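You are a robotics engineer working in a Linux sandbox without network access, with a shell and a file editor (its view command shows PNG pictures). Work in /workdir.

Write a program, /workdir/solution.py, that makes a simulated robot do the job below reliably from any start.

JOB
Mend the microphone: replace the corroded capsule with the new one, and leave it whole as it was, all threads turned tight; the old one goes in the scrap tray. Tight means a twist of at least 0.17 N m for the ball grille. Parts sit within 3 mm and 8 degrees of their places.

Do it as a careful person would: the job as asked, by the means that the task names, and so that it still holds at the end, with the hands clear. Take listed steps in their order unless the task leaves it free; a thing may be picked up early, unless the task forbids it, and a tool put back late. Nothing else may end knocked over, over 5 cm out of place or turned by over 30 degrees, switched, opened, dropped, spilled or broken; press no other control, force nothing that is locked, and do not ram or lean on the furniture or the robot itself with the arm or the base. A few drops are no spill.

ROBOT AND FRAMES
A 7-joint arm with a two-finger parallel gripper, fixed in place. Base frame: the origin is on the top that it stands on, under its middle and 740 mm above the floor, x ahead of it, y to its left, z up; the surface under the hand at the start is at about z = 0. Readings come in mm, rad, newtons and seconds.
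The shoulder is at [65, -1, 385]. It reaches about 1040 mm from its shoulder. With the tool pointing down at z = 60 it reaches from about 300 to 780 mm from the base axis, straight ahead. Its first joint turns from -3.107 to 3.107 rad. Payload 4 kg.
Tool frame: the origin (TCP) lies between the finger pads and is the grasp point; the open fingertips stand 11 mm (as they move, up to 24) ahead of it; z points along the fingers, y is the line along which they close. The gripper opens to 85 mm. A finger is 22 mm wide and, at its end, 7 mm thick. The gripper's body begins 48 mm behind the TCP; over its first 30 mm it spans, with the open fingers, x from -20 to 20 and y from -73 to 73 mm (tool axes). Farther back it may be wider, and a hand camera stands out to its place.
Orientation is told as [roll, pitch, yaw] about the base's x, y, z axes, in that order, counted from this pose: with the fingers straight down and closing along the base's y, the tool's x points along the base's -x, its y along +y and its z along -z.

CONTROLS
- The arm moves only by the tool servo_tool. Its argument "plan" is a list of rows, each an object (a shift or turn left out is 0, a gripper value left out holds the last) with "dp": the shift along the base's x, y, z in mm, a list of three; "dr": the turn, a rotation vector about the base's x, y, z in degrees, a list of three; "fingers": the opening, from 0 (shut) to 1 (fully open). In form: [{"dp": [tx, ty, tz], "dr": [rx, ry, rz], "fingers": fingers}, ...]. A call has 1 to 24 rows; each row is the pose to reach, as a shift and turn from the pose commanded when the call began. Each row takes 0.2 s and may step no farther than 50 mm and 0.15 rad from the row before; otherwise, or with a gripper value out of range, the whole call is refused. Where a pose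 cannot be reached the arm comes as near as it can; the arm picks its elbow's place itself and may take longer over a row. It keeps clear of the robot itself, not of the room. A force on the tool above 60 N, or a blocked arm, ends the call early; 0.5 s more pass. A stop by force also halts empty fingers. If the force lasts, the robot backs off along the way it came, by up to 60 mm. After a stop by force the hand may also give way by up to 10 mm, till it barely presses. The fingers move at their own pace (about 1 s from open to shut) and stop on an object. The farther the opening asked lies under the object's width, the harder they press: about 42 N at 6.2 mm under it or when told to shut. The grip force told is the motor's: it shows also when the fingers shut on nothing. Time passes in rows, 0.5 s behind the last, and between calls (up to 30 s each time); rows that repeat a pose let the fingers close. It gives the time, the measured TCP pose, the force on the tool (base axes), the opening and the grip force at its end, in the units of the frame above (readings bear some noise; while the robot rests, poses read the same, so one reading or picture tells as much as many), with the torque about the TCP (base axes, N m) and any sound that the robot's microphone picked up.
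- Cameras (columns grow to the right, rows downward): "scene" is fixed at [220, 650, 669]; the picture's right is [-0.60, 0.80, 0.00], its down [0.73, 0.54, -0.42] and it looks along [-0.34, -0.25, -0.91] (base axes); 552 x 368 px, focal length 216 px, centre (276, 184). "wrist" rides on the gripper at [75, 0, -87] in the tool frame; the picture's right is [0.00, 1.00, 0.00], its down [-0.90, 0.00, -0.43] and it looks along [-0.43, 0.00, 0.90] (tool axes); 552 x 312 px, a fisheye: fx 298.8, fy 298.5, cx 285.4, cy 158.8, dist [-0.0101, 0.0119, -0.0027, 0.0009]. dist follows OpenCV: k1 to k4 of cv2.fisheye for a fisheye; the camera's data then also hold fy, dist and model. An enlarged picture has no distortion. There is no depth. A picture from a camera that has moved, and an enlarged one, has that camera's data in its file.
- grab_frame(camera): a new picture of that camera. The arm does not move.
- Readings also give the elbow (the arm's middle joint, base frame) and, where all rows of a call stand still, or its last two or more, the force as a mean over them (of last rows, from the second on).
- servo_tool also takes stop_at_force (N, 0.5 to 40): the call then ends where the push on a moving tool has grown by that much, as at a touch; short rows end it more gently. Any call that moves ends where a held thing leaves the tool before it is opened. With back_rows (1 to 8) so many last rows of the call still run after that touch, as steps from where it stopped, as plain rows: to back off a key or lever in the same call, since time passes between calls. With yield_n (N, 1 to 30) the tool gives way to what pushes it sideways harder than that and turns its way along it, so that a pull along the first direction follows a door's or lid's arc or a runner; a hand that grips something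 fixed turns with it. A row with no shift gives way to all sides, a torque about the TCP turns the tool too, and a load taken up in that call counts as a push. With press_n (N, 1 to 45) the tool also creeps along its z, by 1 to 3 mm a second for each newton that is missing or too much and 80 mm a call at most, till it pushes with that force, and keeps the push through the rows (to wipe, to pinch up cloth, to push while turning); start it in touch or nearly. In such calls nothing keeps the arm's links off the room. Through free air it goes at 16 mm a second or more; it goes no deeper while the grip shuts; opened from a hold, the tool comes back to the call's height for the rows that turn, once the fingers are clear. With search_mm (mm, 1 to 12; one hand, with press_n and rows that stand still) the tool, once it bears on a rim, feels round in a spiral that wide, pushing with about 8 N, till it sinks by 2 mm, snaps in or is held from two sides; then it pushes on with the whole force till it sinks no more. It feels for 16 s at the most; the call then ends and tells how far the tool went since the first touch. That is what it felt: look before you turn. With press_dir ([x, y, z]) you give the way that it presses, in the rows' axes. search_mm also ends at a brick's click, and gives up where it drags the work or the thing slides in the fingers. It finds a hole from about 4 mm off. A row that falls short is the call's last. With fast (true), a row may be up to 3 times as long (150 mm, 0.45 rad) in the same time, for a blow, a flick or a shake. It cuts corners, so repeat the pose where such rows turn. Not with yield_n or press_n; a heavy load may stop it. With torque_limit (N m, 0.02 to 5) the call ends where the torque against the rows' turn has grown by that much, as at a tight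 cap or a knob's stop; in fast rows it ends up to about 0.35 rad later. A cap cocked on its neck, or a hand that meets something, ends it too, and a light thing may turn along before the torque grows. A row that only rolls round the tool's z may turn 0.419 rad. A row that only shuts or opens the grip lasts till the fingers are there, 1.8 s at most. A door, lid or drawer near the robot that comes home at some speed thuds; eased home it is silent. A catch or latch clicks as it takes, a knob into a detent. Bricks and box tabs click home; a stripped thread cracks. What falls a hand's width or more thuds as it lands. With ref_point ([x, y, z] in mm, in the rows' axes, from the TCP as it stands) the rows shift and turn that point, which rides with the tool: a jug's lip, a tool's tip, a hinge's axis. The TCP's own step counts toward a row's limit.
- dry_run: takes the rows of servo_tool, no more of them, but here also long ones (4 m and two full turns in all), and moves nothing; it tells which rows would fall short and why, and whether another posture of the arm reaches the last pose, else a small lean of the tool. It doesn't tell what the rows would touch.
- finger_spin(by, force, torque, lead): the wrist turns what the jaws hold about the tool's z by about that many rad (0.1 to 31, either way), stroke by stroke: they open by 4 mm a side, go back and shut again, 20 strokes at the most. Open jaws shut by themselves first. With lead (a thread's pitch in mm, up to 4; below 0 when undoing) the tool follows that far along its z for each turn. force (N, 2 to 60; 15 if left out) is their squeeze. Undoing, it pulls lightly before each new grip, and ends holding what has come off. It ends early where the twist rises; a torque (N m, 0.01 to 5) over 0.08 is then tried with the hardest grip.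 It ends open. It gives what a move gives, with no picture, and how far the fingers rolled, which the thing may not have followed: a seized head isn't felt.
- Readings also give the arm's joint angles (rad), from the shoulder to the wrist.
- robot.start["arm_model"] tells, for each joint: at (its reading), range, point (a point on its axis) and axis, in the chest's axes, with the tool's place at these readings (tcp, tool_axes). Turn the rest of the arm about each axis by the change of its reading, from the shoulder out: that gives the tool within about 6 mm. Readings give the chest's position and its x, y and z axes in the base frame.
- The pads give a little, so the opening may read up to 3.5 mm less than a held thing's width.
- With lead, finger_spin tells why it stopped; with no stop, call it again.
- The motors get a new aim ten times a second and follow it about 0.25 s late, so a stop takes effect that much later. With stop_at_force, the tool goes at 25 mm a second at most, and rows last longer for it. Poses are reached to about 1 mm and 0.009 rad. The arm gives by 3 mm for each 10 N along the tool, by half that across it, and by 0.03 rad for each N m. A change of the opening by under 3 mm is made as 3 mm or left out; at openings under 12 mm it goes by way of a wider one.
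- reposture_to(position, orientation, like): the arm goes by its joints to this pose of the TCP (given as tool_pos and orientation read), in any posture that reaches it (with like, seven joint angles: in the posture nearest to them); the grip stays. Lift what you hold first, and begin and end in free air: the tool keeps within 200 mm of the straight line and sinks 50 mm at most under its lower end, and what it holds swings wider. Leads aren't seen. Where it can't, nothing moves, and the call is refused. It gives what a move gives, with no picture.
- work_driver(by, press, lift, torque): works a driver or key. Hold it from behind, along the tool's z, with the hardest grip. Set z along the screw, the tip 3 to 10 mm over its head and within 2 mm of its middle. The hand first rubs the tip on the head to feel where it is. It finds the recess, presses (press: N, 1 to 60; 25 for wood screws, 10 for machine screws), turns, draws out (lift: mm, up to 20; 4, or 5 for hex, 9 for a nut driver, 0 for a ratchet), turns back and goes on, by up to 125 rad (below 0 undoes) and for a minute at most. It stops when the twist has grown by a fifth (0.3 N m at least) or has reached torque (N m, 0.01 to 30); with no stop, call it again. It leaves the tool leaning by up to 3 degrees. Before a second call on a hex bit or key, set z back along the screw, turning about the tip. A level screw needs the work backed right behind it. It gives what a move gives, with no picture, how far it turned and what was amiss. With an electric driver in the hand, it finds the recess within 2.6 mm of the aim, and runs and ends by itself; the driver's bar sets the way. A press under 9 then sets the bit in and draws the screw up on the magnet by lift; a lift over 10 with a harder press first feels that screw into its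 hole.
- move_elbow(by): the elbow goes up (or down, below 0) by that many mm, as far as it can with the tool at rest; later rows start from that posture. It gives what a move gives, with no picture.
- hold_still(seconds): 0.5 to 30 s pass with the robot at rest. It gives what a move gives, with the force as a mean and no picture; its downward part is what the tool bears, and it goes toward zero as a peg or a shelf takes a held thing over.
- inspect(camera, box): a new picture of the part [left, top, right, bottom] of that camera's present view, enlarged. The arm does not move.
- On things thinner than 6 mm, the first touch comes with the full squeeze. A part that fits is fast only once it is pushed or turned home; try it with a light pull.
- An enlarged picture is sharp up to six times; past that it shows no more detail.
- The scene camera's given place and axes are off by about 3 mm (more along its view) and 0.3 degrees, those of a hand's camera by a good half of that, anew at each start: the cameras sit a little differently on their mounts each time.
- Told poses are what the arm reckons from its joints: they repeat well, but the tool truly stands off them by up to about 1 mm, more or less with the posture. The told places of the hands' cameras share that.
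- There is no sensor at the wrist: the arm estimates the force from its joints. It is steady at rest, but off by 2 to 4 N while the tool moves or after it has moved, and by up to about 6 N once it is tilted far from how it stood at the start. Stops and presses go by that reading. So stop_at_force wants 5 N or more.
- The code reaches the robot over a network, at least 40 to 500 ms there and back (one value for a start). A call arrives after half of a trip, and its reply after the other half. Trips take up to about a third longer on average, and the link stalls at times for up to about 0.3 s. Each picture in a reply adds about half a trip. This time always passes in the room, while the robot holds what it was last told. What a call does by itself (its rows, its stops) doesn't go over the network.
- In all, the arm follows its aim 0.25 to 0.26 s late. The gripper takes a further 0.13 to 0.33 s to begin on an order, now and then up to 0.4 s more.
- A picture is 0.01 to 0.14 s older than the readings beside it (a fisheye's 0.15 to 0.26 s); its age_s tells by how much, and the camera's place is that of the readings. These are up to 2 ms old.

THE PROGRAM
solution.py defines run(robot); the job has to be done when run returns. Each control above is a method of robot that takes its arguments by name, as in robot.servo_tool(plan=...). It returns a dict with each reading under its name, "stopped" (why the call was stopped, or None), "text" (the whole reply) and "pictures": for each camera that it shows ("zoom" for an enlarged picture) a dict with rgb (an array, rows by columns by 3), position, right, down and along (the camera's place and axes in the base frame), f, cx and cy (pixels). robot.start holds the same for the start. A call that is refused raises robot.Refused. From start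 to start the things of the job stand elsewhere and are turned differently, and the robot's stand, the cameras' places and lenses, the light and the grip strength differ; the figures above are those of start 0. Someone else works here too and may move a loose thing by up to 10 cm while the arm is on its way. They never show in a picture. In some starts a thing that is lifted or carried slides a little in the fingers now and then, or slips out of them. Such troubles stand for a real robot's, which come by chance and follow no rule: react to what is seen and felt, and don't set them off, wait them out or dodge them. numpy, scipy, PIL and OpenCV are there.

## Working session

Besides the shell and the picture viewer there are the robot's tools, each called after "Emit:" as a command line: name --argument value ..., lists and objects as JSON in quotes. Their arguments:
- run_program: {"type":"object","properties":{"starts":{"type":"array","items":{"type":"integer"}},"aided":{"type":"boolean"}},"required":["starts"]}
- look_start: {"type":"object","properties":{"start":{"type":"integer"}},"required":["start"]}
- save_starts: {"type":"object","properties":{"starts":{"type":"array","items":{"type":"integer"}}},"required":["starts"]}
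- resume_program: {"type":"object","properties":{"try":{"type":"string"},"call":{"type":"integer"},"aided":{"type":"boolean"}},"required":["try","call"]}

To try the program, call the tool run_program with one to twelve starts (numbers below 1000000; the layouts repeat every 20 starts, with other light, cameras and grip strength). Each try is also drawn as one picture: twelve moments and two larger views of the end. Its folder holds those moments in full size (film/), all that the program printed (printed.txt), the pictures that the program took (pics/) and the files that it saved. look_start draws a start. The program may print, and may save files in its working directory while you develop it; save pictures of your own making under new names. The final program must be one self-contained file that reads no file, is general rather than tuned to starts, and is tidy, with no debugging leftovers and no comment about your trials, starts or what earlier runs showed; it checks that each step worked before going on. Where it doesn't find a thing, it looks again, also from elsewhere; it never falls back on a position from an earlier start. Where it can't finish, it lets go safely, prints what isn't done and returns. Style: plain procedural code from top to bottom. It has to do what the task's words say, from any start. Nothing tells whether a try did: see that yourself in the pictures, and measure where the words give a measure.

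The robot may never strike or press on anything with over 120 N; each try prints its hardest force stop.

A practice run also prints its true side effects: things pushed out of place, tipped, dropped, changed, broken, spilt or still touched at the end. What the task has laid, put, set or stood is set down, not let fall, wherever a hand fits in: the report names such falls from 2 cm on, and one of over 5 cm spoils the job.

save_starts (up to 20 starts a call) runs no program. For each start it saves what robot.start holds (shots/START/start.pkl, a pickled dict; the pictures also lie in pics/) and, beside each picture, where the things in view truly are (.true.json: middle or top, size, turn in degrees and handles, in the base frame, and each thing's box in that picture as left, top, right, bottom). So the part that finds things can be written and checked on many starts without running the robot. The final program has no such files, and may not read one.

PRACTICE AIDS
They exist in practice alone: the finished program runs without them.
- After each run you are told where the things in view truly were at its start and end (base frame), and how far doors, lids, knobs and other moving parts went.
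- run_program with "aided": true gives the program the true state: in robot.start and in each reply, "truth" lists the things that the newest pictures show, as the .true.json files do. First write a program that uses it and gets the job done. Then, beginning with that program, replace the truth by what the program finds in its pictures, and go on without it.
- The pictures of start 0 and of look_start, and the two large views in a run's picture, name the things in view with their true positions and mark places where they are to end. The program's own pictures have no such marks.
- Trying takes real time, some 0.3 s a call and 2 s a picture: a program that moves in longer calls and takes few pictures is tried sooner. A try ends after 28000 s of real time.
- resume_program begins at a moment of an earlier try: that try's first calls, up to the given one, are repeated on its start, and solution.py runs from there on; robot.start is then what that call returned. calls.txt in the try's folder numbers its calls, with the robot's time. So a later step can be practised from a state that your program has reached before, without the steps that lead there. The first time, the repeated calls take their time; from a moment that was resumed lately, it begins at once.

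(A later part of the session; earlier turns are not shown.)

```bash
cd /workdir && cat p3.py
```

```text
# ---------------------------------------------------------------- the arm

def note(job, reading):
    job.reading, job.tcp = reading, np.array(reading["tool_pos"], float)
    job.axes = Rotation.from_euler("xyz", reading["orientation"]).as_matrix() @ TOOL_DOWN
    job.heard += str(reading.get("heard", ""))
    return reading


def act(job, control, **arguments):
    return note(job, getattr(job.robot, control)(**arguments))


def attitude(heading, lean=0.0):
    return Rotation.from_euler("yz", [-lean, heading - 180.0], degrees=True).as_matrix() @ TOOL_DOWN


def split(axes):
    """An attitude as a heading and the rotation vector that then leans it."""
    turn = np.cross(-UP, axes[:, 2])
    turn *= np.radians(tilt_of(-axes[:, 2])) / (np.linalg.norm(turn) + 1e-12)
    return heading_of(Rotation.from_rotvec(-turn).apply(axes[:, 0])), turn


def angle_between(axes, other):
    return np.degrees(Rotation.from_matrix(axes @ other.T).magnitude())


def bearing(p):
    return heading_of(p - SHOULDER)


def reach_of(p):
    return float(np.linalg.norm(flat(p - SHOULDER)))


def stretch(p, axes):
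    return float(np.linalg.norm(p - axes[:, 2] * WRIST_BACK - SHOULDER))


def tip_length(opening):
    return 24.3 - 13.3 * (opening / 85.0) ** 2.4


def way(job, start, end, axes, step):
    """Poses along a line, turning from the present attitude the way round that the wrist allows."""
    (h0, lean0), (h1, lean1) = split(job.axes), split(axes)
    joint = np.degrees(job.reading["joint angles"][6])
    wound = joint + wrap(h0 - bearing(start) - joint)
    turn = wrap(h1 - h0)
    if abs(turn) > 10:
        turn = wrap(h1 - bearing(end)) - wound + wrap(bearing(end) - bearing(start))
    angle = np.radians(abs(turn)) + np.linalg.norm(lean1 - lean0)
    count = int(np.ceil(max(np.linalg.norm(end - start) / step, angle / 0.14, 1)))
    return [(start + (end - start) * t,
             Rotation.from_rotvec(lean0 + (lean1 - lean0) * t).as_matrix() @ attitude(h0 + turn * t))
            for t in np.arange(1, count + 1) / count]


def rows(origin, axes, poses):
    return [{"dp": (p - origin).tolist(), "dr": Rotation.from_matrix(a @ axes.T).as_rotvec(degrees=True).tolist()}
            for p, a in poses]


def follow(job, poses, **options):
    """Runs through the poses and returns why it stopped, if it did."""
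    origin, poses = (job.tcp, job.axes), poses + poses[-1:]
    for first in range(0, len(poses), 24):
        batch = poses[first:first + 24]
        if act(job, "servo_tool", plan=rows(*origin, batch), **options)["stopped"]:
            return job.reading["stopped"]
        origin = batch[-1]
    return ""


def move(job, target, axes=None, step=35.0):
    """Goes straight through free air and makes sure of arriving, with whatever is held."""
    axes = job.axes if axes is None else axes
    for _ in range(5):
        stopped = follow(job, way(job, job.tcp, target, axes, step))
        if job.held and stopped:
            check_held(job)
        if stopped and "left the tool" not in stopped:
            break
        if not stopped and np.linalg.norm(job.tcp - target) < 2.5 and angle_between(job.axes, axes) < 1.7:
            return
    job.shunned.append((target, axes))
    raise Setback("the arm did not get there" + (stopped and ": " + stopped))


def line_up(job, target, axes):
    """Moves, then takes out what the joints' friction leaves of the error."""
    move(job, target, axes, 15.0)
    for _ in range(3):
        error = flat(target - job.tcp)
        if np.linalg.norm(error) < 0.35:
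            break
        nudge(job, 0.7 * error)


def nudge(job, shift, turn=(0.0, 0.0, 0.0)):
    """Shifts the aim, whatever the tool bears on."""
    return act(job, "servo_tool", plan=[{"dp": list(map(float, shift)), "dr": list(map(float, turn))}] * 2)


def feel(job, target, force=6.0, enough=3.0):
    """Goes toward the target till a touch and returns the way left. The force reading wanders,
    so an early stop counts only when it comes again."""
    axes = job.axes
    for _ in range(2):
        stopped = follow(job, way(job, job.tcp, target, axes, 4.5), stop_at_force=force)
        left = float(np.linalg.norm(job.tcp - target))
        if not stopped or left < enough:
            break
    return left


def fingers(job, opening):
    return act(job, "servo_tool", plan=[{"fingers": float(np.clip(opening / 85.0, 0, 1))}])["gripper_width"]


def let_go(job):
    fingers(job, job.reading["gripper_width"] + 16)
    job.held = None


def raise_elbow(job):
    """The elbow drifts aside as the wrist turns; one posture keeps the arm's own error the same."""
    if abs(job.reading["joint angles"][2]) > 0.3:
        act(job, "move_elbow", by=300)


def lookout(place):
    """The point above a place, or near it, where the hand is clear of everything and free to turn."""
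    return flat(SHOULDER) + level(bearing(place)) * np.clip(reach_of(place), 400, 650) + UP * SURVEY_HEIGHT


def straighten(job, place):
    """Brings the raised, empty hand to the lookout over a place, with the elbow up."""
    wound = np.clip(job.reading["joint angles"][6], -2.3, 2.3)
    axes = attitude(bearing(place) + np.degrees(wound))
    for target in (lookout(place) + UP * 30, lookout(SHOULDER + level(bearing(place))) + UP * 60):
        try:
            act(job, "reposture_to", position=target.tolist(),
                orientation=Rotation.from_matrix(axes @ TOOL_DOWN).as_euler("xyz").tolist(),
                like=[float(np.radians(bearing(place))), 0.6, 0.0, 1.3, 0.0, 1.2, float(wound)])
            break
        except job.robot.Refused:
            continue
    move(job, lookout(place), axes)


def rise(job):
    """Takes the hand up out of everything's way."""
    high = 230.0 if stretch(flat(job.tcp) + UP * 230, job.axes) < WRIST_REACH else 130.0
    if job.tcp[2] < high:
        move(job, flat(job.tcp) + UP * high, step=25.0)
    if reach_of(job.tcp) > 650:
        move(job, flat(lookout(job.tcp)) + UP * max(job.tcp[2], 230.0))
    move(job, lookout(job.tcp), attitude(split(job.axes)[0]))


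# ---------------------------------------------------------------- the hand camera

def camera_axes(picture):
    return np.array([picture[key] for key in ("right", "down", "along")], float).T


def with_camera(picture, position, axes):
    return dict(picture, position=position, right=axes[:, 0], down=axes[:, 1], along=axes[:, 2])


def placed(job, picture):
    """Prepares a hand camera picture, with the camera's place corrected by the calibration.
    The arm settles after a move, so the hand's pose is brought up to date from the picture."""
    job.axes = Rotation.from_matrix(camera_axes(picture) @ camera_axes(job.lens).T).as_matrix()
    job.tcp = picture["position"] - job.axes @ job.lens["position"]
    mount = Rotation.from_rotvec(job.camera_error[3:]).as_matrix() @ camera_axes(job.lens)
    return prepare(with_camera(picture, picture["position"] + job.axes @ job.camera_error[:3], job.axes @ mount))


def snapshot(job):
    return placed(job, job.robot.grab_frame(camera="wrist")["pictures"]["wrist"])


def close_up(job, point, radius):
    """An enlarged picture of what lies within the radius of a point."""
    lens, inward = job.lens, job.axes.T @ (point - job.tcp)
    half = radius * lens["f"] / np.linalg.norm(inward - lens["position"])
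    size = np.array(lens["rgb"].shape[1::-1])
    pixel = np.clip(project(lens, inward), 20, size - 20)
    box = [int(v) for v in (*np.maximum(pixel - half, 0), *np.minimum(pixel + half, size))]
    return placed(job, job.robot.inspect(camera="wrist", box=box)["pictures"]["zoom"])


def see_seated(job, name, reach=4.0, picture=None, height_slack=0.05):
    """The part as it sits on the microphone, or None."""
    middle = job.mic + UP * SEATS[name]
    picture = picture or close_up(job, middle, corners(name).max() + reach + 8)
    return recognise(name, picture, [(level_grid(middle, reach, 2.0), UP)], (3, 3, height_slack, 0.05, 0.05, 0.05))


def see_on_top(job, name):
    """The part on the microphone, be it seated, cocked or merely lying on it, or None."""
    seat, under = job.mic + UP * SEATS[name], [part for part in job.stack if part != name][-1]
    picture = close_up(job, seat + UP * 8, corners(name).max() + 22)
    seen = recognise(name, picture, [(level_grid(seat + UP * rise, 4.0, 2.0), UP) for rise in (0, 3)],
                     (3, 3, 4, 2, 2, 0.05))
    if seen and seen.share > 0.8:
        return seen
    guesses = [(level_grid(seat + UP * rise, 9.0, 3.0), axis) for rise in (0, 7, 14, 21)
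               for axis in [UP] + [axis_at(h, tilt) for h in range(0, 360, 45) for tilt in (13, 28)]]
    guesses += [(level_grid(job.mic + UP * (seated_top(under) + rest_height(name, axis)), 12.0, 3.0), axis)
                for axis in resting_axes(name, 30.0)]
    return recognise(name, picture, guesses, (4, 4, 4, 8, 8, 10))


def see_resting(job, name, near, reach=18.0):
    """The part as it rests near a place, whichever way up, or None."""
    if near[2] > SEATS["socket"]:
        return see_on_top(job, name)
    picture = close_up(job, near, corners(name).max() + reach + 6)
    guesses = [(level_grid(flat(near) + UP * rest_height(name, axis), reach, 3.0), axis)
               for axis in resting_axes(name, 30.0 if name == "grille" else 15.0)]
    seen = recognise(name, picture, guesses, (5, 5, 4, 6, 6, 10))
    if seen is None:
        return None
    steady = min((0.0, GRIPS[name].lying, 180.0), key=lambda tilt: abs(tilt - tilt_of(seen.axis)))
    axis = axis_at(heading_of(seen.axis), steady)
    drop = rest_height(name, axis) - seen.middle[2]
    if abs(steady - tilt_of(seen.axis)) > 8 or drop < -3.5:
        return seen
    ray = seen.middle - picture["position"]
    return fit_edges(name, picture, seen.middle + ray * drop / ray[2], axis, np.eye(3), (3, 3, 0.05, 0.05, 0.05, 5))


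def held_pose(job):
    return job.tcp + job.axes @ job.held.middle, job.axes @ job.held.axis


def see_held(job):
    """The held part's middle and axis in the tool's axes, or None. It has most likely stayed or
    slid along the fingers, so turned poses are tried only where that fits badly."""
    name = job.held.name
    picture = close_up(job, held_pose(job)[0], corners(name).max() + 16)
    if name == "filter":
        picture["right"] = picture["right"] * min(1.0, job.reading["gripper_width"] / GRIPS[name].width)
    middle, axis = held_pose(job)
    shifts = grid_around(np.zeros(3), level(0) / 2, UP, 12.0, 0.8)
    middles, unlikely = middle + shifts @ job.axes.T, np.abs(shifts) @ [0.012, 0.0, 0.002]
    best, best_merit = None, 0.0
    for turn in (0, -5, 5, -10, 10, -16, 16, -24, 24, -33, 33):
        turned = Rotation.from_rotvec(job.axes[:, 1] * np.radians(turn)).apply(axis)
        score = edge_match(name, picture, middles, turned) + 0.5 * colour_match(name, picture, middles, turned)
        fit = fit_edges(name, picture, middles[np.argmax(score - unlikely)], turned, job.axes,
                        (2, 1, 3, 0.05, 4 if turn else 0.05, 0.05))
        merit = fit.share - (0.08 + abs(turn) / 300 if turn else 0) * (2 if name == "grille" else 1)
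        if fit.found and merit > best_merit:
            best, best_merit = fit, merit
        if best_merit > 0.84:
            break
    return best and (job.axes.T @ (best.middle - job.tcp), job.axes.T @ best.axis)


def check_held(job):
    """Follows a part that has slid in the fingers; gives up one that has slipped out. What counts
    is the change since the first sighting, which takes the camera's own error out."""
    held = job.held
    seen = see_held(job) if job.reading["gripper_width"] > GRIPS[held.name].width - 6 else None
    if seen is None:
        job.held, job.lost = None, held.name
        raise Setback(f"the {held.name} is no longer in the fingers")
    middle, axis = seen
    if held.bias is None:
        held.bias = (middle - held.middle) * (np.linalg.norm(middle - held.middle) < 2.5)
    slide, ray = middle - held.bias - held.middle, unit(middle - job.lens["position"])
    depth = slide[0] / ray[0]
    along_fingers = slide[2] - depth * ray[2]
    if abs(depth) > 2.2 or axis @ held.axis < np.cos(np.radians(3)):
        held.middle, held.axis = held.middle + slide * [1, 0, 1], axis
    elif abs(along_fingers) > 0.6:
        held.middle = held.middle + UP * along_fingers


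# ---------------------------------------------------------------- the table

def cell_of(job, points):
    cells = np.rint((points[..., :2] - job.cells[0, 0, :2]) / CELL).astype(int)
    return tuple(np.moveaxis(np.clip(cells, 0, len(job.cells) - 1), -1, 0))


def distances(job, point):
    return np.linalg.norm(job.cells - flat(point), axis=-1)


def map_table(job, pictures):
    """Notes which cells show bare mat or the holder's plate from any side, and where the tray stands."""
    job.pictures, job.vacated, bare, plate = pictures, [], False, False
    for picture in pictures:
        tint, inside, job.cells = top_view(picture, job.mic, MAP_REACH, 0.0)
        bare = bare | ndimage.binary_opening(inside & (likeness(tint, "mat") > 0.6), iterations=2)
        tint, inside, _ = top_view(picture, job.mic, MAP_REACH, 8.0)
        plate = plate | (inside & is_orange(tint))
    job.bare = ~ndimage.binary_opening(~bare)
    job.plate = ndimage.binary_closing(plate | job.bare) & ~job.bare & (distances(job, job.mic) < 80)
    job.tray = next(filter(None, (spot_tray(picture, job.mic) for picture in pictures)), None)


def relief(job, without=None):
    """How high things may stand over each cell, a margin included; 0 over bare mat."""
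    from_mic = distances(job, job.mic)
    taken = ndimage.binary_opening(~job.bare & ~job.plate)
    for point in job.vacated + ([job.places[without].middle] if without in job.places else []):
        taken &= (distances(job, point) > 30) | (from_mic < 48)
    heights = taken * np.minimum(12 + 2.2 * CELL * ndimage.distance_transform_edt(taken), 275.0)
    heights[job.plate] = 9
    heights[(taken & (from_mic < 48)) | (from_mic < 24)] = 45
    for name in job.stack:
        heights[from_mic < corners(name)[:, 0].max()] = seated_top(name)
    if job.tray:
        tray = np.zeros(heights.shape, np.uint8)
        cv2.fillConvexPoly(tray, np.stack(cell_of(job, job.tray.box)[::-1], 1).astype(np.int32), 1)
        heights[ndimage.binary_dilation(tray, iterations=3) & (heights > 24) & (from_mic > 48)] = 24
        heights[tray > 0] = 24
        heights[ndimage.binary_erosion(tray, iterations=2)] = 4
    for name, place in job.places.items():
        if name != without:
            covered = distances(job, place.middle) < np.linalg.norm(corners(name), axis=1).max()
            heights[covered] = place.middle[2] + rest_height(name, -place.axis)
    return ndimage.maximum_filter(heights, size=5)


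def hull(job, opening):
    """Points all over the hand and the wrist, and over what is held, in the tool's axes."""
    half, knuckle = opening / 2, 58 + 0.18 * opening
    boxes = [((-11, 11), (half, half + 8), (-15, tip_length(opening))),
             ((-13, 13), (half, half + 17), (-20, 3)),
             ((-15, 15), (half, 40 + 0.38 * opening), (-48, -20)),
             ((-20, 20), (0, knuckle), (-90, -48)),
             ((-78, 40), (0, 22), (-105, -58)),
             ((-40, 40), (0, 40), (-150, -72)),
             ((40, 98), (0, 18), (-112, -84)),
             ((40, 92), (0, 48), (-178, -142)),
             ((-48, 48), (0, 48), (-360, -150))]
    points = []
    for box in boxes:
        ticks = [np.linspace(low, high, int((high - low) / 11) + 2) for low, high in box]
        points.append(np.stack(np.meshgrid(*ticks), -1).reshape(-1, 3))
    points += [p * [1, -1, 1] for p in points]
    if job.held:
        angles = np.linspace(0, 2 * np.pi, 16, endpoint=False)
        body = np.concatenate([ring(r, h, angles) for r, h in corners(job.held.name)])
        points.append(job.held.middle + body @ axes_around(job.held.axis))
    return np.concatenate(points)


def headroom(job, heights, points, p, axes):
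    """How far the hand in this pose stays above the things under it."""
    world = p + points @ axes.T
    under = heights[cell_of(job, world)]
    return float(np.min(np.where(under > 0, world[:, 2] - under, 99.0)))


def crossing(job, target, axes):
    """The poses of the lowest level way to above the target that keeps well over everything."""
    heights, points = relief(job), hull(job, job.reading["gripper_width"])
    clearance = 60.0 if np.linalg.norm(flat(target - job.tcp)) > 40 else 10.0
    top = max(job.tcp[2], target[2])
    while True:
        poses = way(job, flat(job.tcp) + UP * top, flat(target) + UP * top, axes, 10.0)
        lowest = min(top + (points @ a[2]).min() for _, a in poses)
        if top >= SURVEY_HEIGHT or (lowest > clearance
                                    and all(headroom(job, heights, points, p, a) > 15 for p, a in poses)):
            return poses
        top += 10.0


def in_reach(job, target, axes):
    """Whether the arm can travel to the target."""
    poses = crossing(job, target + UP * 40, axes)
    top = poses[0][0][2]
    poses = [(flat(job.tcp) + UP * top, job.axes), *poses[::-(len(poses) // 10 + 1)][::-1], (target, axes)]
    return "every row is in reach" in job.robot.dry_run(plan=rows(job.tcp, job.axes, poses))["text"]


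def travel(job, target, axes):
    """Goes up as far as the things on the way ask, across, and down to the target."""
    top = crossing(job, target, axes)[0][0][2]
    if top > job.tcp[2] + 1:
        move(job, flat(job.tcp) + UP * top, step=25.0)
    move(job, flat(target) + UP * top, axes)
    if top > target[2] + 1:
        move(job, target, axes, 25.0)


def look_round(job, place):
    """Pictures of the table, taken from above a place toward four sides."""
    if job.tcp[2] < SURVEY_HEIGHT - 40:
        rise(job)
    side = 1 if job.reading["joint angles"][6] > 0 else -1
    for turn in (135, 45, -45, -135):
        move(job, lookout(place), attitude(bearing(place) + side * turn))
        yield snapshot(job)


def look_further(job, place):
    """Like look_round, for a place that the arm may not get over: it looks from as near as it comes."""
    try:
        move(job, lookout(place), attitude(bearing(place)))
    except Setback:
        place = job.tcp
    return list(look_round(job, place))


def survey(job, further=()):
    pictures = list(look_round(job, job.mic))
    map_table(job, pictures + [picture for place in further for picture in look_further(job, place)])


def candidates(job, name):
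    """Poses at which the last survey's pictures look like the part, the best first."""
    edge_near = ndimage.distance_transform_edt(~job.bare) * CELL
    likely = (edge_near > 4) & (edge_near < 50) & (distances(job, job.mic) > 28)
    for other, place in job.places.items():
        if other != name:
            likely &= distances(job, place.middle) > 20
    likely[1::2], likely[:, 1::2] = False, False
    spots, size = job.cells[likely], corners(name)[:, 0].max()
    tinted, seen_by = 0.0, 0.0
    for picture in job.pictures:
        tint, inside = sample(picture["tint"], project(picture, spots + UP * 1.3 * size))
        tinted, seen_by = tinted + inside * likeness(tint, MAIN_COLOURS[name]), seen_by + inside
    spots = spots[tinted > 0.2 * seen_by]
    found = []
    tiles = np.floor(spots[:, :2] / 60).astype(int)
    for tile in np.unique(tiles, axis=0):
        near = spots[np.all(tiles == tile, axis=1)]
        views = sorted(job.pictures, key=lambda p: -colour_match(name, p, near + UP * size, UP).max())[:2]
        if colour_match(name, views[0], near + UP * size, UP).max() < 0.3:
            continue
        for axis in resting_axes(name, 90.0 if name == "grille" else 30.0):
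            middles = near + UP * rest_height(name, axis)
            score = np.mean([colour_match(name, picture, middles, axis) for picture in views], axis=0)
            found.append((score.max(), SimpleNamespace(middle=middles[score.argmax()], axis=axis)))
    best = []
    for score, place in sorted(found, key=lambda entry: -entry[0]):
        passed = [other.middle for other in best] + job.false_leads
        if score > 0.55 and all(np.linalg.norm(flat(place.middle - p)) > 25 for p in passed):
            best.append(place)
    return best


def whereabouts(job, name):
    """Where the part is thought to rest; if that is not known, it is looked for."""
    wider = [job.mic + 240 * level(bearing(job.mic) + turn) for turn in (90, 180, 270, 0)]
    for further in ((), wider):
        if name not in job.places:
            survey(job, further)
            for place in candidates(job, name)[:1]:
                job.places[name] = place
    if name not in job.places:
        job.false_leads, job.lost = [], name
        raise Setback(f"the {name} is nowhere to be seen")
    return job.places[name]
```

```bash
cd /workdir && cat p4.py
```

```text
# ---------------------------------------------------------------- picking up and setting down

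def grip_point(name, place, axes, margin):
    """The TCP's place for gripping the part, with the fingertips this far over what it rests on."""
    grip = GRIPS[name]
    point = place.middle + place.axis * grip.point * (abs(place.axis @ axes[:, 1]) < 0.7)
    lowest = place.middle[2] - rest_height(name, place.axis) + margin
    ahead = tip_length(grip.width) + (lowest + 11 * abs(axes[2, 0]) - point[2]) / -axes[2, 2]
    return point - axes[:, 2] * max(grip.ahead, ahead)


def width_across(name, axis, axes):
    return np.ptp(corners(name)[:, 1]) if abs(axis @ axes[:, 1]) > 0.7 else GRIPS[name].width


def weigh(job, heights, points, p, heading, lean):
    """The option of holding the hand so, with a cost: infinite where it would touch or not reach."""
    axes, wound = attitude(heading, lean), abs(wrap(heading - bearing(p)))
    option, extent = SimpleNamespace(p=p, heading=heading, lean=lean, axes=axes, cost=np.inf), stretch(p, axes)
    if wound <= (150 if abs(lean) < 10 else 100) and 370 < extent < WRIST_REACH:
        room = headroom(job, heights, points, p, axes)
        failures = sum(np.linalg.norm(flat(p - q)) < 30 and angle_between(axes, a) < 25 for q, a in job.shunned)
        if room >= 0:
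            option.cost = max(0, 30 - room) / 10 + wound / 100 + max(0, abs(extent - 570) - 90) / 40 + 2 * failures
    return option


def cheapest(job, options):
    """The best of the options that the arm can get to, or None."""
    tried = []
    for option in sorted((o for o in options if np.isfinite(o.cost)), key=lambda o: o.cost):
        if len(tried) < 12 and all(np.linalg.norm(option.p - t.p) > 45 or angle_between(option.axes, t.axes) > 20
                                   for t in tried):
            if in_reach(job, option.p, option.axes):
                return option
            tried.append(option)
    return None


def choose_grip(job, name, place, aim):
    """The way to take a resting part, or None. The aim is 'straight' (from right above), 'turn'
    (so that it can be set down more upright) or 'any'."""
    tilt, side = tilt_of(place.axis), heading_of(place.axis)
    leans = {"straight": [0], "turn": [45, -45], "any": [0, 20, -20, 40, -40]}[aim]
    if tilt < 8 or tilt > 172:
        attitudes = [(bearing(place.middle) + turn, lean) for turn in range(-150, 151, 15) for lean in leans]
    elif aim == "turn":
        attitudes = [(side, min(tilt, 90.0) / 2), (side + 180, -min(tilt, 90.0) / 2)]
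    else:
        end_on = name != "grille" and abs(tilt - 90) < 8
        attitudes = [(side + turn, lean) for turn in range(0, 360, 90 if end_on else 180) for lean in leans]
    heights, options = relief(job, without=name), []
    for heading, lean in attitudes:
        axes = attitude(heading, lean)
        width = width_across(name, place.axis, axes)
        for spare, margin in ((18, 2.5), (11, 2.5), (18, 9.5), (11, 9.5))[:4 if aim == "any" else 1]:
            option = weigh(job, heights, hull(job, width + spare), grip_point(name, place, axes, margin), heading, lean)
            option.cost += abs(lean) / 20 + (lean > 0) + (width != GRIPS[name].width) + (18 - spare + margin) / 3
            option.opening, option.margin = width + spare, margin
            options.append(option)
    return cheapest(job, options)


def close_on(job, name, place):
    """Shuts the fingers on the part and notes how it sits in them. The foam filter is only
    pinched, unless a capsule fills it."""
    grip, width = GRIPS[name], width_across(name, place.axis, job.axes)
    squeeze = grip.squeeze if name not in job.stack else max(grip.squeeze, 6.0)
    if not -5 < fingers(job, width - squeeze) - width < 3:
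        let_go(job)
        job.lost = name
        raise Setback(f"the fingers missed the {name}")
    axis = job.axes.T @ place.axis
    job.held = SimpleNamespace(name=name, middle=job.axes.T @ (place.middle - job.tcp) * [1, 0, 1], bias=None,
                               axis=unit(axis * ([0, 1, 0] if abs(axis[1]) > 0.7 else [1, 0, 1])))


def pick_up(job, name, upright):
    """Finds the part and takes it. With upright, the grip is one from right above if it stands
    on its foot and else one that can turn it; returns whether it is the former."""
    for _ in range(8):
        place = whereabouts(job, name)
        stands = tilt_of(place.axis) < 8
        wanted = choose_grip(job, name, place, "straight" if stands else "turn") if upright else None
        grip = wanted or choose_grip(job, name, place, "any")
        seen = None
        if grip:
            fingers(job, grip.opening)
            travel(job, grip.p + UP * (20 + grip.opening / 2), grip.axes)
            seen = see_resting(job, name, place.middle)
        if seen is None:
            job.shunned += [(grip.p, grip.axes)] if grip else []
            job.false_leads.append(job.places.pop(name).middle)
            continue
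        job.places[name] = seen
        if np.linalg.norm(seen.middle - place.middle) > 6 or seen.axis @ place.axis < np.cos(np.radians(7)):
            continue
        turn = wrap(heading_of(seen.axis) - heading_of(place.axis)) if 30 < tilt_of(seen.axis) < 150 else 0.0
        axes = attitude(grip.heading + turn, grip.lean)
        target = grip_point(name, seen, axes, grip.margin)
        line_up(job, target + UP * (10 + grip.opening / 2), axes)
        if feel(job, target, 7.0) > 3:
            job.shunned.append((target, axes))
            move(job, job.tcp + UP * 40)
            continue
        close_on(job, name, seen)
        job.vacated.append(job.places.pop(name).middle)
        job.false_leads = []
        check_held(job)
        move(job, job.tcp + UP * 25, step=10.0)
        return bool(wanted) and stands
    raise Setback(f"the {name} could not be taken")


def resting_lean(job):
    """The lean that brings the held part to the most upright way of resting within easy reach."""
    axis = job.held.axis
    if abs(axis[1]) > 0.7:
        return 0.0
    in_hand, lying = np.degrees(np.arctan2(axis[0], -axis[2])), GRIPS[job.held.name].lying
    leans = [wrap(tilt - in_hand) for tilt in (0.0, lying, -lying, 180.0)]
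    return next((lean for lean in leans if abs(lean) < 53), min(leans, key=abs))


def touchdown(job, spot, axes):
    """The TCP's place at which the held part rests on this spot."""
    return spot + UP * rest_height(job.held.name, axes @ job.held.axis) - axes @ job.held.middle


def choose_spot(job):
    """The way to set the held part on a roomy bare spot near the microphone."""
    heights, lean = relief(job), resting_lean(job)
    room = ndimage.distance_transform_edt(heights == 0) * CELL
    spots, room = job.cells[::6, ::6].reshape(-1, 3), room[::6, ::6].ravel()
    reach = np.linalg.norm(spots - flat(SHOULDER), axis=1)
    costs = (np.linalg.norm(spots - job.mic, axis=1) + 0.3 * np.linalg.norm(spots - flat(job.tcp), axis=1)
             + 4 * np.maximum(0, 85 - room) + 2 * np.maximum(0, abs(reach - 560) - 60)) / 25
    costs[(room < 45) | (reach < 400) | (reach > 690)] = np.inf
    points, options = hull(job, job.reading["gripper_width"] + 18), []
    for index in np.argsort(costs)[:min(150, np.isfinite(costs).sum())]:
        spot = spots[index]
        for heading in bearing(spot) + np.arange(-135, 136, 15):
            option = weigh(job, heights, points, touchdown(job, spot, attitude(heading, lean)), heading, lean)
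            axis = option.axes @ job.held.axis
            if np.isfinite(option.cost) and 30 < tilt_of(axis) < 150:
                option.cost += min(weigh(job, heights, points, spot + UP * 30, heading_of(axis) + turn, half).cost
                                   for turn, half in ((0, 45), (180, -45)))
            option.cost, option.spot = option.cost + costs[index], spot
            options.append(option)
    best = cheapest(job, options)
    if best is None:
        raise Unfinished(f"there is no room on the table for the {job.held.name}")
    return best


def is_bare(job, spot):
    """Whether the hand camera shows mat at the spot, beside the held part and the fingers."""
    picture = snapshot(job)
    points = level_grid(spot, 36.0, 4.0)
    rays = unit(points - picture["position"]) @ job.axes
    tint, inside = sample(picture["tint"], project(picture, points))
    shown = inside & (rays[:, 0] / rays[:, 2] > -0.42)
    return np.sum(shown & (likeness(tint, "mat") < 0.2)) < 12


def put_down(job, spot, axes):
    """Lowers the held part onto the spot and lets go there, unless something is in the way."""
    name = job.held.name
    move(job, touchdown(job, spot, axes) + UP * 10, axes)
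    if feel(job, touchdown(job, spot, axes) - UP * (1.0 if name == "filter" else 3.0), 5.0, 6.0) > 10:
        job.shunned.append((job.tcp, axes))
        move(job, job.tcp + UP * 40)
        return False
    middle, axis = held_pose(job)
    axis = UP if tilt_of(axis) < 15 else axis
    job.places[name] = SimpleNamespace(middle=flat(middle) + UP * (spot[2] + rest_height(name, axis)), axis=axis)
    let_go(job)
    move(job, job.tcp + UP * 45, step=15.0)
    return True


def set_down(job):
    """Sets the held part on a free spot of the table, as upright as this grip allows."""
    for _ in range(4):
        option = choose_spot(job)
        travel(job, option.p + UP * 70, option.axes)
        if is_bare(job, option.spot):
            move(job, option.p + UP * 18, option.axes, 20.0)
            check_held(job)
            if put_down(job, option.spot, attitude(option.heading, resting_lean(job))):
                return
        job.shunned.append((option.p, option.axes))
        survey(job)
    raise Setback(f"the {job.held.name} could not be set down")


def pick_upright(job, name):
    """Ends holding the part from right above, after standing it on its foot if need be."""
    for _ in range(6):
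        if pick_up(job, name, upright=True):
            return
        set_down(job)
    raise Setback(f"the {name} could not be stood upright")


# ---------------------------------------------------------------- the scrap tray

def over_tray(job, point):
    return bool(job.tray) and cv2.pointPolygonTest(job.tray.box, tuple(map(float, point[:2])), True) > 8


def go_over_tray(job):
    """Finds the tray and takes the hand over it, leaning where the tray is far; returns that attitude."""
    for further in (None, (), (), [job.mic + 240 * level(bearing(job.mic) + turn) for turn in (90, 270, 0)], ()):
        if job.tray is None and further is not None:
            survey(job, further)
        if job.tray is None:
            continue
        middle, heights = job.tray.middle, relief(job, without="old capsule")
        points = hull(job, GRIPS["old capsule"].width + 16)
        options = []
        for heading in bearing(middle) + np.arange(-135, 136, 15):
            for lean in (0, -15, -30, -45, 15, 30):
                axes = attitude(heading, lean)
                p = touchdown(job, middle + UP * 5, axes) if job.held else middle + UP * 45
                options.append(weigh(job, heights, points, p, heading, lean))
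                options[-1].cost += abs(lean) / 20
        option = cheapest(job, options)
        if option is None:
            raise Setback("the hand cannot get into the scrap tray")
        travel(job, option.p - option.axes[:, 2] * 150, option.axes)
        job.tray = spot_tray(snapshot(job), middle)
        if job.tray and np.linalg.norm(job.tray.middle - middle) < 12:
            return option.axes
        job.tray = None
    raise Setback("the scrap tray is nowhere to be seen")


def put_in_tray(job):
    """Sets the held part down in the scrap tray and draws back far enough to see it there."""
    axes = go_over_tray(job)
    floor = job.tray.middle + UP * 4
    move(job, touchdown(job, floor, axes) + UP * 32, axes, 25.0)
    check_held(job)
    if not put_down(job, floor, axes):
        raise Setback("something is in the way in the scrap tray")
    move(job, job.tcp - axes[:, 2] * 70)


def is_in_tray(job):
    """Whether the hand camera shows the old capsule within the tray's walls."""
    seen = see_resting(job, "old capsule", job.tray.middle + UP * 16, 45.0)
    if seen:
        job.places["old capsule"] = seen
    return bool(seen) and over_tray(job, seen.middle)


# ---------------------------------------------------------------- finding the microphone

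def sight_grille(job, picture, reach):
    """One sighting of the grille for the calibration: where the camera was and where it saw it."""
    seen = see_seated(job, "grille", reach, picture, height_slack=2.0)
    if seen:
        job.sightings.append((picture["position"], job.axes, seen.middle - picture["position"]))
    return seen


def calibrate(job):
    """Solves for the microphone's axis and the hand camera's mounting error from the sightings."""
    def misses(x):
        grille, turn = np.array([x[0], x[1], SEATS["grille"]]), Rotation.from_rotvec(x[5:])
        terms = [x[2:5] / 1.8, x[5:] / np.radians(0.2)]
        for eye, axes, sight in job.sightings:
            sight = axes @ turn.apply(axes.T @ sight)
            miss = eye + axes @ x[2:5] + sight - grille
            terms += [np.cross(miss, unit(sight)) / (0.0015 * np.linalg.norm(sight)),
                      [miss @ unit(sight) / (1e-4 * sight @ sight)]]
        return np.concatenate(terms)

    x = least_squares(misses, np.concatenate([job.mic[:2], np.zeros(6)]), loss="soft_l1", f_scale=2.0,
                      x_scale=[1] * 5 + [0.005] * 3).x
    job.mic, job.camera_error = flat(x), x[2:]


def holder_leads(job):
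    """Places where the holder may be: from the first pictures, then from a sweep of the table."""
    def ranked(pictures):
        found = [lead for picture in pictures for lead in spot_holders(prepare(dict(picture)))]
        return [middle for _, middle in sorted(found, key=lambda lead: -lead[0])[:3]]

    first = bearing(job.tcp)
    yield from ranked(job.robot.start["pictures"].values())
    for turn in (0, 35, -35, -70, 70):
        yield from ranked(look_further(job, SHOULDER + 560 * level(first + turn)))


def find_microphone(job):
    """Finds the microphone, calibrates the hand camera on its grille and maps the table."""
    if job.stack:
        return
    for job.mic in holder_leads(job):
        job.sightings = []
        straighten(job, job.mic)
        side = 1 if job.reading["joint angles"][6] > 0 else -1
        move(job, lookout(job.mic), attitude(bearing(job.mic) + side * 135))
        seen = sight_grille(job, close_up(job, job.mic + UP * SEATS["grille"], 85), 50.0)
        if seen:
            job.mic = flat(seen.middle)
            break
    else:
        raise Unfinished("the microphone is nowhere to be seen")
    pictures = []
    for picture in look_round(job, job.mic):
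        sight_grille(job, picture, 6.0)
        pictures.append(picture)
    for turn, back in ((-135, 0), (-45, 55), (45, 0), (135, 55)):
        heading = bearing(job.mic) + side * turn
        move(job, job.mic + UP * 205 - level(heading) * back, attitude(heading))
        sight_grille(job, close_up(job, job.mic + UP * SEATS["grille"], 38), 6.0)
    if len(job.sightings) < 6:
        raise Setback("the grille cannot be made out")
    calibrate(job)
    map_table(job, pictures)
    job.stack = ["socket", "old capsule", "filter", "grille"]
    for place in candidates(job, "new capsule")[:1]:
        job.places["new capsule"] = place


# ---------------------------------------------------------------- work at the microphone

def work_attitude(job, lean=0.0):
    return attitude(bearing(job.mic), lean)


def hover(job, name):
    """Holds the open hand over the part's seat."""
    fingers(job, GRIPS[name].width + 22)
    travel(job, job.mic + UP * (SEATS[name] + 65), work_attitude(job))
    raise_elbow(job)


def sits(job, name, seen, play):
    """Whether the part was seen upright on the microphone's axis, at most this far over its seat."""
    return (bool(seen) and tilt_of(seen.axis) < 6.5 and -2.5 < seen.middle[2] - SEATS[name] < play
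            and np.linalg.norm(flat(seen.middle) - job.mic) < 3.5)


def is_home(job, name):
    hover(job, name)
    return sits(job, name, see_on_top(job, name), 1.8)


def check_top(job, name):
    """Looks for the part on the microphone; notes it as seated, or as a loose part if it is askew."""
    seen = see_on_top(job, name)
    if sits(job, name, seen, 2.5 if name == "filter" else 5.5):
        job.stack.append(name)
    elif seen:
        job.places[name] = seen
    return bool(seen)


def grip_seated(job, name):
    """Takes hold of the uppermost part on the microphone."""
    hover(job, name)
    seen = see_on_top(job, name)
    if seen is None:
        raise Setback(f"the {name} is not to be seen on the microphone")
    if name != "filter" and sits(job, name, seen, 1.2):
        job.mic = flat(seen.middle)
    target = job.mic + UP * (seen.middle[2] + GRIPS[name].point + GRIPS[name].ahead)
    line_up(job, target + UP * 30, work_attitude(job))
    if feel(job, target, 7.0) > 3:
        raise Setback(f"the fingers do not get round the {name}")
    close_on(job, name, seen)


def unscrew(job):
    """Turns the gripped grille till it has come off its thread."""
    held, job.held = job.held, None
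    for _ in range(5):
        if "come off" in (act(job, "finger_spin", by=-31, force=40, lead=-THREAD_PITCH)["stopped"] or ""):
            job.held = SimpleNamespace(name=held.name, middle=UP * 4, axis=-UP, bias=np.zeros(3))
            return
    raise Unfinished("the grille does not come off its thread")


def thrust(job, distance, give=0.3):
    """Shifts the aim up or down. Under load the arm also gives along its length, so the aim
    moves that way too, which keeps the force upright."""
    return nudge(job, (UP + give * level(bearing(job.mic))) * distance)


def pull_capsule(job):
    """Pulls the gripped capsule out of its snap fit."""
    start, rest, pulled = job.tcp[2], job.reading["force"][2], 0.0
    job.heard = ""
    while "pop" not in job.heard and (job.tcp[2] < start + 3 or rest - job.reading["force"][2] > 8):
        pulled += 2.5
        if thrust(job, 2.5, 0.15)["stopped"] or pulled > 35:
            thrust(job, -pulled, 0.15)
            let_go(job)
            raise Setback("the capsule does not come out")
    line_up(job, job.mic + UP * (start + 9), work_attitude(job))


def take_off(job):
    """Takes the uppermost part off the microphone and ends holding it."""
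    name = job.stack[-1]
    grip_seated(job, name)
    if name == "grille":
        unscrew(job)
    elif name != "filter":
        pull_capsule(job)
    job.stack.pop()
    foot = held_pose(job)[0][2] + corners(name)[0, 1]
    move(job, job.tcp + UP * (seated_top(job.stack[-1]) + 12 - foot), step=8.0)
    check_held(job)


def bring_over(job):
    """Brings the held part's foot onto the microphone's axis, just over the part that it goes on.
    That part is sighted first, from the same posture."""
    name, under = job.held.name, job.stack[-1]

    def pose(gap):
        axes = work_attitude(job, resting_lean(job))
        return job.mic + UP * (seated_top(under) + gap - corners(name)[0, 1]) - axes @ job.held.middle, axes

    travel(job, *pose(80 if name == "grille" else 55))
    raise_elbow(job)
    check_held(job)
    seen = see_seated(job, under)
    if seen is None:
        raise Setback(f"the {under} is not to be seen on the microphone")
    if under != "filter":
        job.mic = flat(seen.middle)
    move(job, *pose(12), step=20.0)
    check_held(job)
    if abs(resting_lean(job)) > 12:
        raise Setback(f"the {name} has turned in the fingers")
    line_up(job, *pose(4))


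def sink(job):
    """Lowers the held part till a touch and returns how far over its seat it then is."""
    seat, foam = SEATS[job.held.name], job.held.name == "filter"
    depth = 0.0 if foam else 2.0
    feel(job, job.tcp + UP * (seat - depth - held_pose(job)[0][2]), 5.0 if foam else 7.0, depth + 4.5)
    check_held(job)
    return held_pose(job)[0][2] - seat


def seat_held(job):
    """Lowers the held part onto its seat, lifting it and aiming anew where it catches on the rim."""
    name = job.held.name
    near = 10.0 if name == "filter" else 5.5
    for _ in range(3):
        bring_over(job)
        over = sink(job)
        if over > near:
            if name != "filter":
                act(job, "servo_tool", plan=[{}] * 3, press_n=10, search_mm=3)
            over = sink(job)
        if over < near:
            return
        move(job, job.tcp + UP * 35, step=10.0)
    raise Setback(f"the {name} does not go onto its seat")


def put_on(job, name):
    """Leaves the part upright on its seat, not yet pressed or turned home."""
    if name in job.stack:
        return
    pick_upright(job, name)
    job.heard = ""
    seat_held(job)
    let_go(job)
    job.lost = name
    hover(job, name)
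    if check_top(job, name):
        job.lost = None
    if name not in job.stack:
        raise Setback(f"the {name} does not sit right")


def press_capsule(job):
    """Pushes the capsule home with the shut fingertips; returns whether it snapped in."""
    top = seated_top("new capsule") + tip_length(0)
    travel(job, job.mic + UP * (top + 14), work_attitude(job))
    fingers(job, 0)
    for _ in range(2):
        if "snap" in job.heard:
            break
        line_up(job, job.mic + UP * (top + 8), work_attitude(job))
        feel(job, job.mic + UP * (top - 3), 6.0, 6.0)
        rest, pushed = job.reading["force"][2], 0.0
        while "snap" not in job.heard and job.reading["force"][2] - rest < 48 and pushed < 45:
            pushed += 2.5
            if thrust(job, -2.5)["stopped"]:
                break
        thrust(job, pushed)
        move(job, job.mic + UP * (top + 14), step=10.0)
    return "snap" in job.heard


def twist_held(job):
    """Grips the grille hard and returns the twist with which it resists being turned further."""
    fingers(job, 0)
    rest, twist = job.reading["wrist_torque"][2], 0.0
    for _ in range(20):
        twist = nudge(job, (0, 0, 0), (0, 0, -0.5))["wrist_torque"][2] - rest
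        if twist > TIGHTEN_TO:
            break
    fingers(job, GRIPS["grille"].width + 22)
    return twist


def screw_on(job):
    """Turns the gripped grille down its thread, gently at first in case it is crossed, and
    tightens it; returns the twist measured at the end."""
    job.held = None
    if act(job, "finger_spin", by=11, force=20, torque=0.08, lead=THREAD_PITCH)["stopped"]:
        return 0.0
    for _ in range(5):
        if act(job, "finger_spin", by=31, force=20, torque=TIGHTEN_TO, lead=THREAD_PITCH)["stopped"]:
            twist = twist_held(job)
            if twist > TIGHTEN_TO:
                return twist
    return 0.0


# ---------------------------------------------------------------- the job's steps
# Each step returns at once if its work is done, so after a setback they are all gone through again.

def open_microphone(job):
    for name in ("grille", "filter"):
        if name in job.places and job.places[name].middle[2] > SEATS["socket"] and not job.snapped:
            pick_up(job, name, upright=False)
            set_down(job)
        elif "old capsule" in job.stack and job.stack[-1] == name:
            take_off(job)
            set_down(job)


def scrap_old_capsule(job):
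    if job.scrapped:
        return
    if "old capsule" in job.stack:
        take_off(job)
    elif not over_tray(job, whereabouts(job, "old capsule").middle):
        pick_up(job, "old capsule", upright=False)
    if job.held:
        put_in_tray(job)
    else:
        go_over_tray(job)
    job.scrapped = is_in_tray(job)
    if not job.scrapped:
        job.lost = "old capsule"
        raise Setback("the old capsule is not to be seen in the tray")


def fit_new_capsule(job):
    if job.snapped:
        return
    put_on(job, "new capsule")
    job.snapped = press_capsule(job) and is_home(job, "new capsule")
    if not job.snapped:
        take_off(job)
        raise Setback("the new capsule did not snap in")


def fit_filter(job):
    put_on(job, "filter")


def fit_grille(job):
    put_on(job, "grille")
    grip_seated(job, "grille")
    twist = screw_on(job)
    if twist < TIGHTEN_TO or not is_home(job, "grille"):
        take_off(job)
        raise Setback("the grille did not screw home")
    print(f"The grille holds a twist of {twist:.2f} N m.")


def withdraw(job):
    """Sets down what is still held, lets go of anything else and takes the hand up."""
    if job.held:
        move(job, job.tcp + UP * 30, step=10.0)
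        set_down(job)
    elif job.reading["grip_force"] > 5:
        let_go(job)
    try:
        rise(job)
    except Setback:
        if job.tcp[2] < 200:
            raise
    if job.tcp[2] < SURVEY_HEIGHT - 40 or abs(job.reading["joint angles"][2]) > 1.2:
        straighten(job, job.tcp)


def take_stock(job):
    """Looks again at the microphone and the table, and for a part that has gone astray."""
    if not job.stack:
        return
    job.places.pop(job.lost, None)
    travel(job, job.mic + UP * 250, work_attitude(job))
    if job.lost and job.lost not in job.stack and check_top(job, job.lost):
        job.lost = None
    elif job.stack[-1] != "socket" and not see_on_top(job, job.stack[-1]) and see_seated(job, job.stack[-2]):
        job.lost = job.stack.pop()
    survey(job)
    if job.lost and job.lost not in job.stack:
        for place in candidates(job, job.lost)[:1]:
            job.places[job.lost] = place
    job.lost = None


STEPS = [("find the microphone", find_microphone),
         ("take off the grille and the pop filter", open_microphone),
         ("put the old capsule in the scrap tray", scrap_old_capsule),
         ("fit the new capsule", fit_new_capsule),
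         ("put the pop filter back", fit_filter),
         ("screw the grille tight", fit_grille)]


def begin(robot):
    """What the program knows as it goes. The stack lists the parts on the microphone from the bottom up."""
    job = SimpleNamespace(robot=robot, heard="", camera_error=np.zeros(6), stack=[], held=None, lost=None,
                          places={}, tray=None, false_leads=[], shunned=[], scrapped=False, snapped=False)
    note(job, robot.start)
    picture = robot.start["pictures"]["wrist"]
    job.lens = with_camera(picture, job.axes.T @ (picture["position"] - job.tcp), job.axes.T @ camera_axes(picture))
    return job


def run(robot):
    job, done = begin(robot), 0
    for attempt in range(ATTEMPTS):
        try:
            if attempt:
                withdraw(job)
                take_stock(job)
            for done, (_, step) in enumerate(STEPS):
                step(job)
            done = len(STEPS)
            break
        except (Setback, robot.Refused) as setback:
            print(f"Setback: {setback}.")
        except Unfinished as reason:
            print(f"Stopped: {reason}.")
            break
    for _ in range(3):
        try:
            withdraw(job)
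            break
        except (Setback, Unfinished, robot.Refused) as reason:
            print(f"The hand did not withdraw: {reason}.")
    left = [what for what, _ in STEPS[done:]]
    print(f"Not done: {'; '.join(left)}." if left else "The microphone is mended.")
```

```bash
cd /workdir && cat p9.py mk.sh pr.sh kin.py; ls; ls runs
```

```text
# ---------------------------------------------------------------- development wrapper
import pickle as _pk, time as _tm
np.set_printoptions(precision=1,suppress=True,linewidth=200)
_D=dict(truth={},log=[],job=None,pic=None)
_N={'grille':'ball grille','filter':'pop filter','old capsule':'corroded capsule','new capsule':'new capsule'}
class _Rob:
    def __init__(s,r): s.r=r; s.start=r.start; s.Refused=r.Refused; s.n=0
    def __getattr__(s,k):
        def f(**kw):
            s.n+=1
            try: r=getattr(s.r,k)(**kw)
            except s.r.Refused as e: print('   REFUSED',k,e); raise
            if k in('inspect','grab_frame'): _D['truth']={t['name']:t for t in r.get('truth',[]) if 'centre' in t}
            st=r.get('stopped')
            if k=='dry_run':
                if 'every row is in reach' not in r['text']: print('   #%d dry'%s.n,r['text'][:200].replace('\n',' '))
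            elif (st and 'as much as was asked' not in st) or r.get('heard') or k in('finger_spin','reposture_to') or 'search_mm' in kw:
                print('   #%d t%.0f'%(s.n,r['clock']),k,(st or '')[:90],'|',r.get('heard',''),r.get('fingers rolled',''),r['tool_pos'],r['force'],r['gripper_width'])
            return r
        return f
def _w(name,post=None,pre=False):
    f=globals()[name]
    def g(*a,**k):
        job=_D['job']=a[0] if isinstance(a[0],SimpleNamespace) else _D['job']
        if pre: print('#%d t%.0f %s'%(job.robot.n,job.reading['clock'],name),[x for x in a[1:] if isinstance(x,str)],'q',np.array(job.reading['joint angles']))
        r=f(*a,**k)
        if post: post(r,*a,**k)
        return r
    globals()[name]=g
def _p(picture): return {k:v for k,v in picture.items() if k!='tint'}
def _see(kind):
    def post(r,job,name,*a,**k):
        t=_D['truth'].get(_N.get(name))
        _D['log'].append(dict(name=name,kind=kind,pic=_p(_D['pic']),res=r,truth=t,n=job.robot.n,tcp=job.tcp,axes=job.axes,args=[x for x in a if not isinstance(x,dict)],mic=job.mic,stack=list(job.stack)))
        if job.stack: print('   %s#%d'%(kind,job.robot.n),name,None if r is None else '%s tilt %.1f sh %.2f'%(r.middle,tilt_of(r.axis),r.share),'| true',t and (t['centre'],t['tilt']))
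    return post
_w('placed',lambda r,job,p:_D.update(pic=r))
_w('see_seated',_see('seated')); _w('see_on_top',_see('top')); _w('see_resting',_see('rest'))
def _sh(r,job):
    t=_D['truth'].get(_N[job.held.name]); h=job.held
    res=r and SimpleNamespace(middle=job.tcp+job.axes@r[0],axis=job.axes@r[1],share=0)
    _D['log'].append(dict(name=h.name,kind='held',pic=_p(_D['pic']),res=res,truth=t,n=job.robot.n,tcp=job.tcp,axes=job.axes,belief=(h.middle,h.axis),w=job.reading['gripper_width']))
    print('   held#%d'%job.robot.n,h.name,'w',job.reading['gripper_width'],r and ('seen-belief',r[0]-h.middle,'turn %.1f'%np.degrees(np.cross(h.axis,r[1])[1])),t and ('true-belief',job.axes.T@(np.array(t['centre'])-job.tcp)-h.middle,'tilt',round(tilt_of(job.axes@h.axis)),t['tilt']))
_w('see_held',_sh)
for _n in 'take_off withdraw take_stock survey pick_up set_down put_in_tray bring_over press_capsule screw_on'.split(): _w(_n,pre=True)
_w('calibrate',lambda r,job:print('   calib',job.mic,job.camera_error[:3],np.degrees(job.camera_error[3:]),len(job.sightings)))
_w('candidates',lambda r,job,n:print('   cand',n,[(c.middle.round().tolist(),round(heading_of(c.axis)),round(tilt_of(c.axis))) for c in r[:3]]))
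_w('choose_grip',lambda r,job,n,p,aim:print('   grip',n,aim,r and (round(r.heading),round(r.lean),r.opening,r.margin,round(r.cost,1)),'bearing',round(bearing(p.middle))))
_w('choose_spot',lambda r,job:print('   spot',r.spot.round(),round(r.heading),round(r.lean),round(r.cost,1)))
_w('sink',lambda r,job,*a,**k:print('   sink over %.1f'%r,job.tcp,job.reading['force']))
_w('twist_held',lambda r,job:print('   twist %.2f'%r))
_w('is_bare',lambda r,job,s:r or print('   not bare',s))
def _mp(r,job,pics):
    _D['log'].append(dict(name='map',kind='map',pics=[_p(p) for p in pics],mic=job.mic,truth=_D['truth'],n=job.robot.n,places=dict(job.places),stack=list(job.stack))); print('   tray',job.tray and job.tray.middle)
_w('map_table',_mp)
_run=run
def run(robot):
    try: _run(_Rob(robot))
    finally: _pk.dump(_D['log'],open('log.pkl','wb')); print('cpu',round(_tm.process_time()))
cd /workdir
cat p1.py p2.py p3.py p4.py > core.py
if [ "$1" = final ]; then cp core.py solution.py; else cat core.py p9.py $1 > solution.py; fi
python3 -c "import ast;ast.parse(open('/workdir/solution.py').read())"
# usage: pr.sh RUN START [grep -v pattern]
sed -e 's/array(//g; s/np.float64(//g; s/\])/]/g' -e "s/('seen-belief',/s-b/; s/('true-belief',/t-b/" /workdir/runs/$(printf %03d $1)_start$2/printed.txt | grep -v "${3:-ZZZ}" | cut -c1-${4:-190}

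UPPER_ARM, FOREARM = 420.8, 314.3
def forward(q):
    turn = Rotation.from_euler("ZY", q[:2])
    p = SHOULDER + turn.apply(UP * UPPER_ARM)
    turn = turn * Rotation.from_euler("ZY", [-q[2], q[3]])
    p = p + turn.apply(UP * FOREARM)
    turn = turn * Rotation.from_euler("ZYZ", [-q[4], q[5], np.pi - q[6]])
    return p + turn.apply(UP * WRIST_BACK), turn.as_matrix()
def posture(p, axes):
    wrist = p - axes[:, 2] * WRIST_BACK - SHOULDER
    cosine = (wrist @ wrist - UPPER_ARM ** 2 - FOREARM ** 2) / (2 * UPPER_ARM * FOREARM)
    elbow = np.arccos(np.clip(cosine, -1, 1))
    swing = np.arctan2(wrist[1], wrist[0])
    pitch = np.arctan2(np.hypot(wrist[0], wrist[1]), wrist[2]) - np.arctan2(FOREARM * np.sin(elbow), UPPER_ARM + FOREARM * np.cos(elbow))
    a, b, c = (Rotation.from_euler("ZY", [swing, pitch + elbow]).inv() * Rotation.from_matrix(axes)).as_euler("ZYZ", degrees=True)
    wrists = np.radians(wrap(np.array([[-a, b, 180 - c], [180 - a, -b, -c]])))
    return np.array([swing, pitch, 0, elbow, *min(wrists, key=lambda w: max(abs(w[0]), abs(w[2])))])
core.py
dev.py
kin.py
lib.py
m.py
mk.sh
old
p1.py
p2.py
p3.py
p4.py
p8.py
p9.py
pics
pr.sh
runs
shots
solution.py
start0
tile.py
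vlog.py
002_start0
003_start3
004_start0
005_start0
006_start0
007_start0
008_start1
009_start1
010_start0
011_start0
012_start0
013_start0
014_start0
015_start0
016_start0
017_start0
017_start1
017_start2
018_start1
019_start0
020_start0
021_start0
022_start3
022_start4
022_start5
022_start6
022_start7
022_start8
022_start9
023_start0
024_start0
024_start9
```

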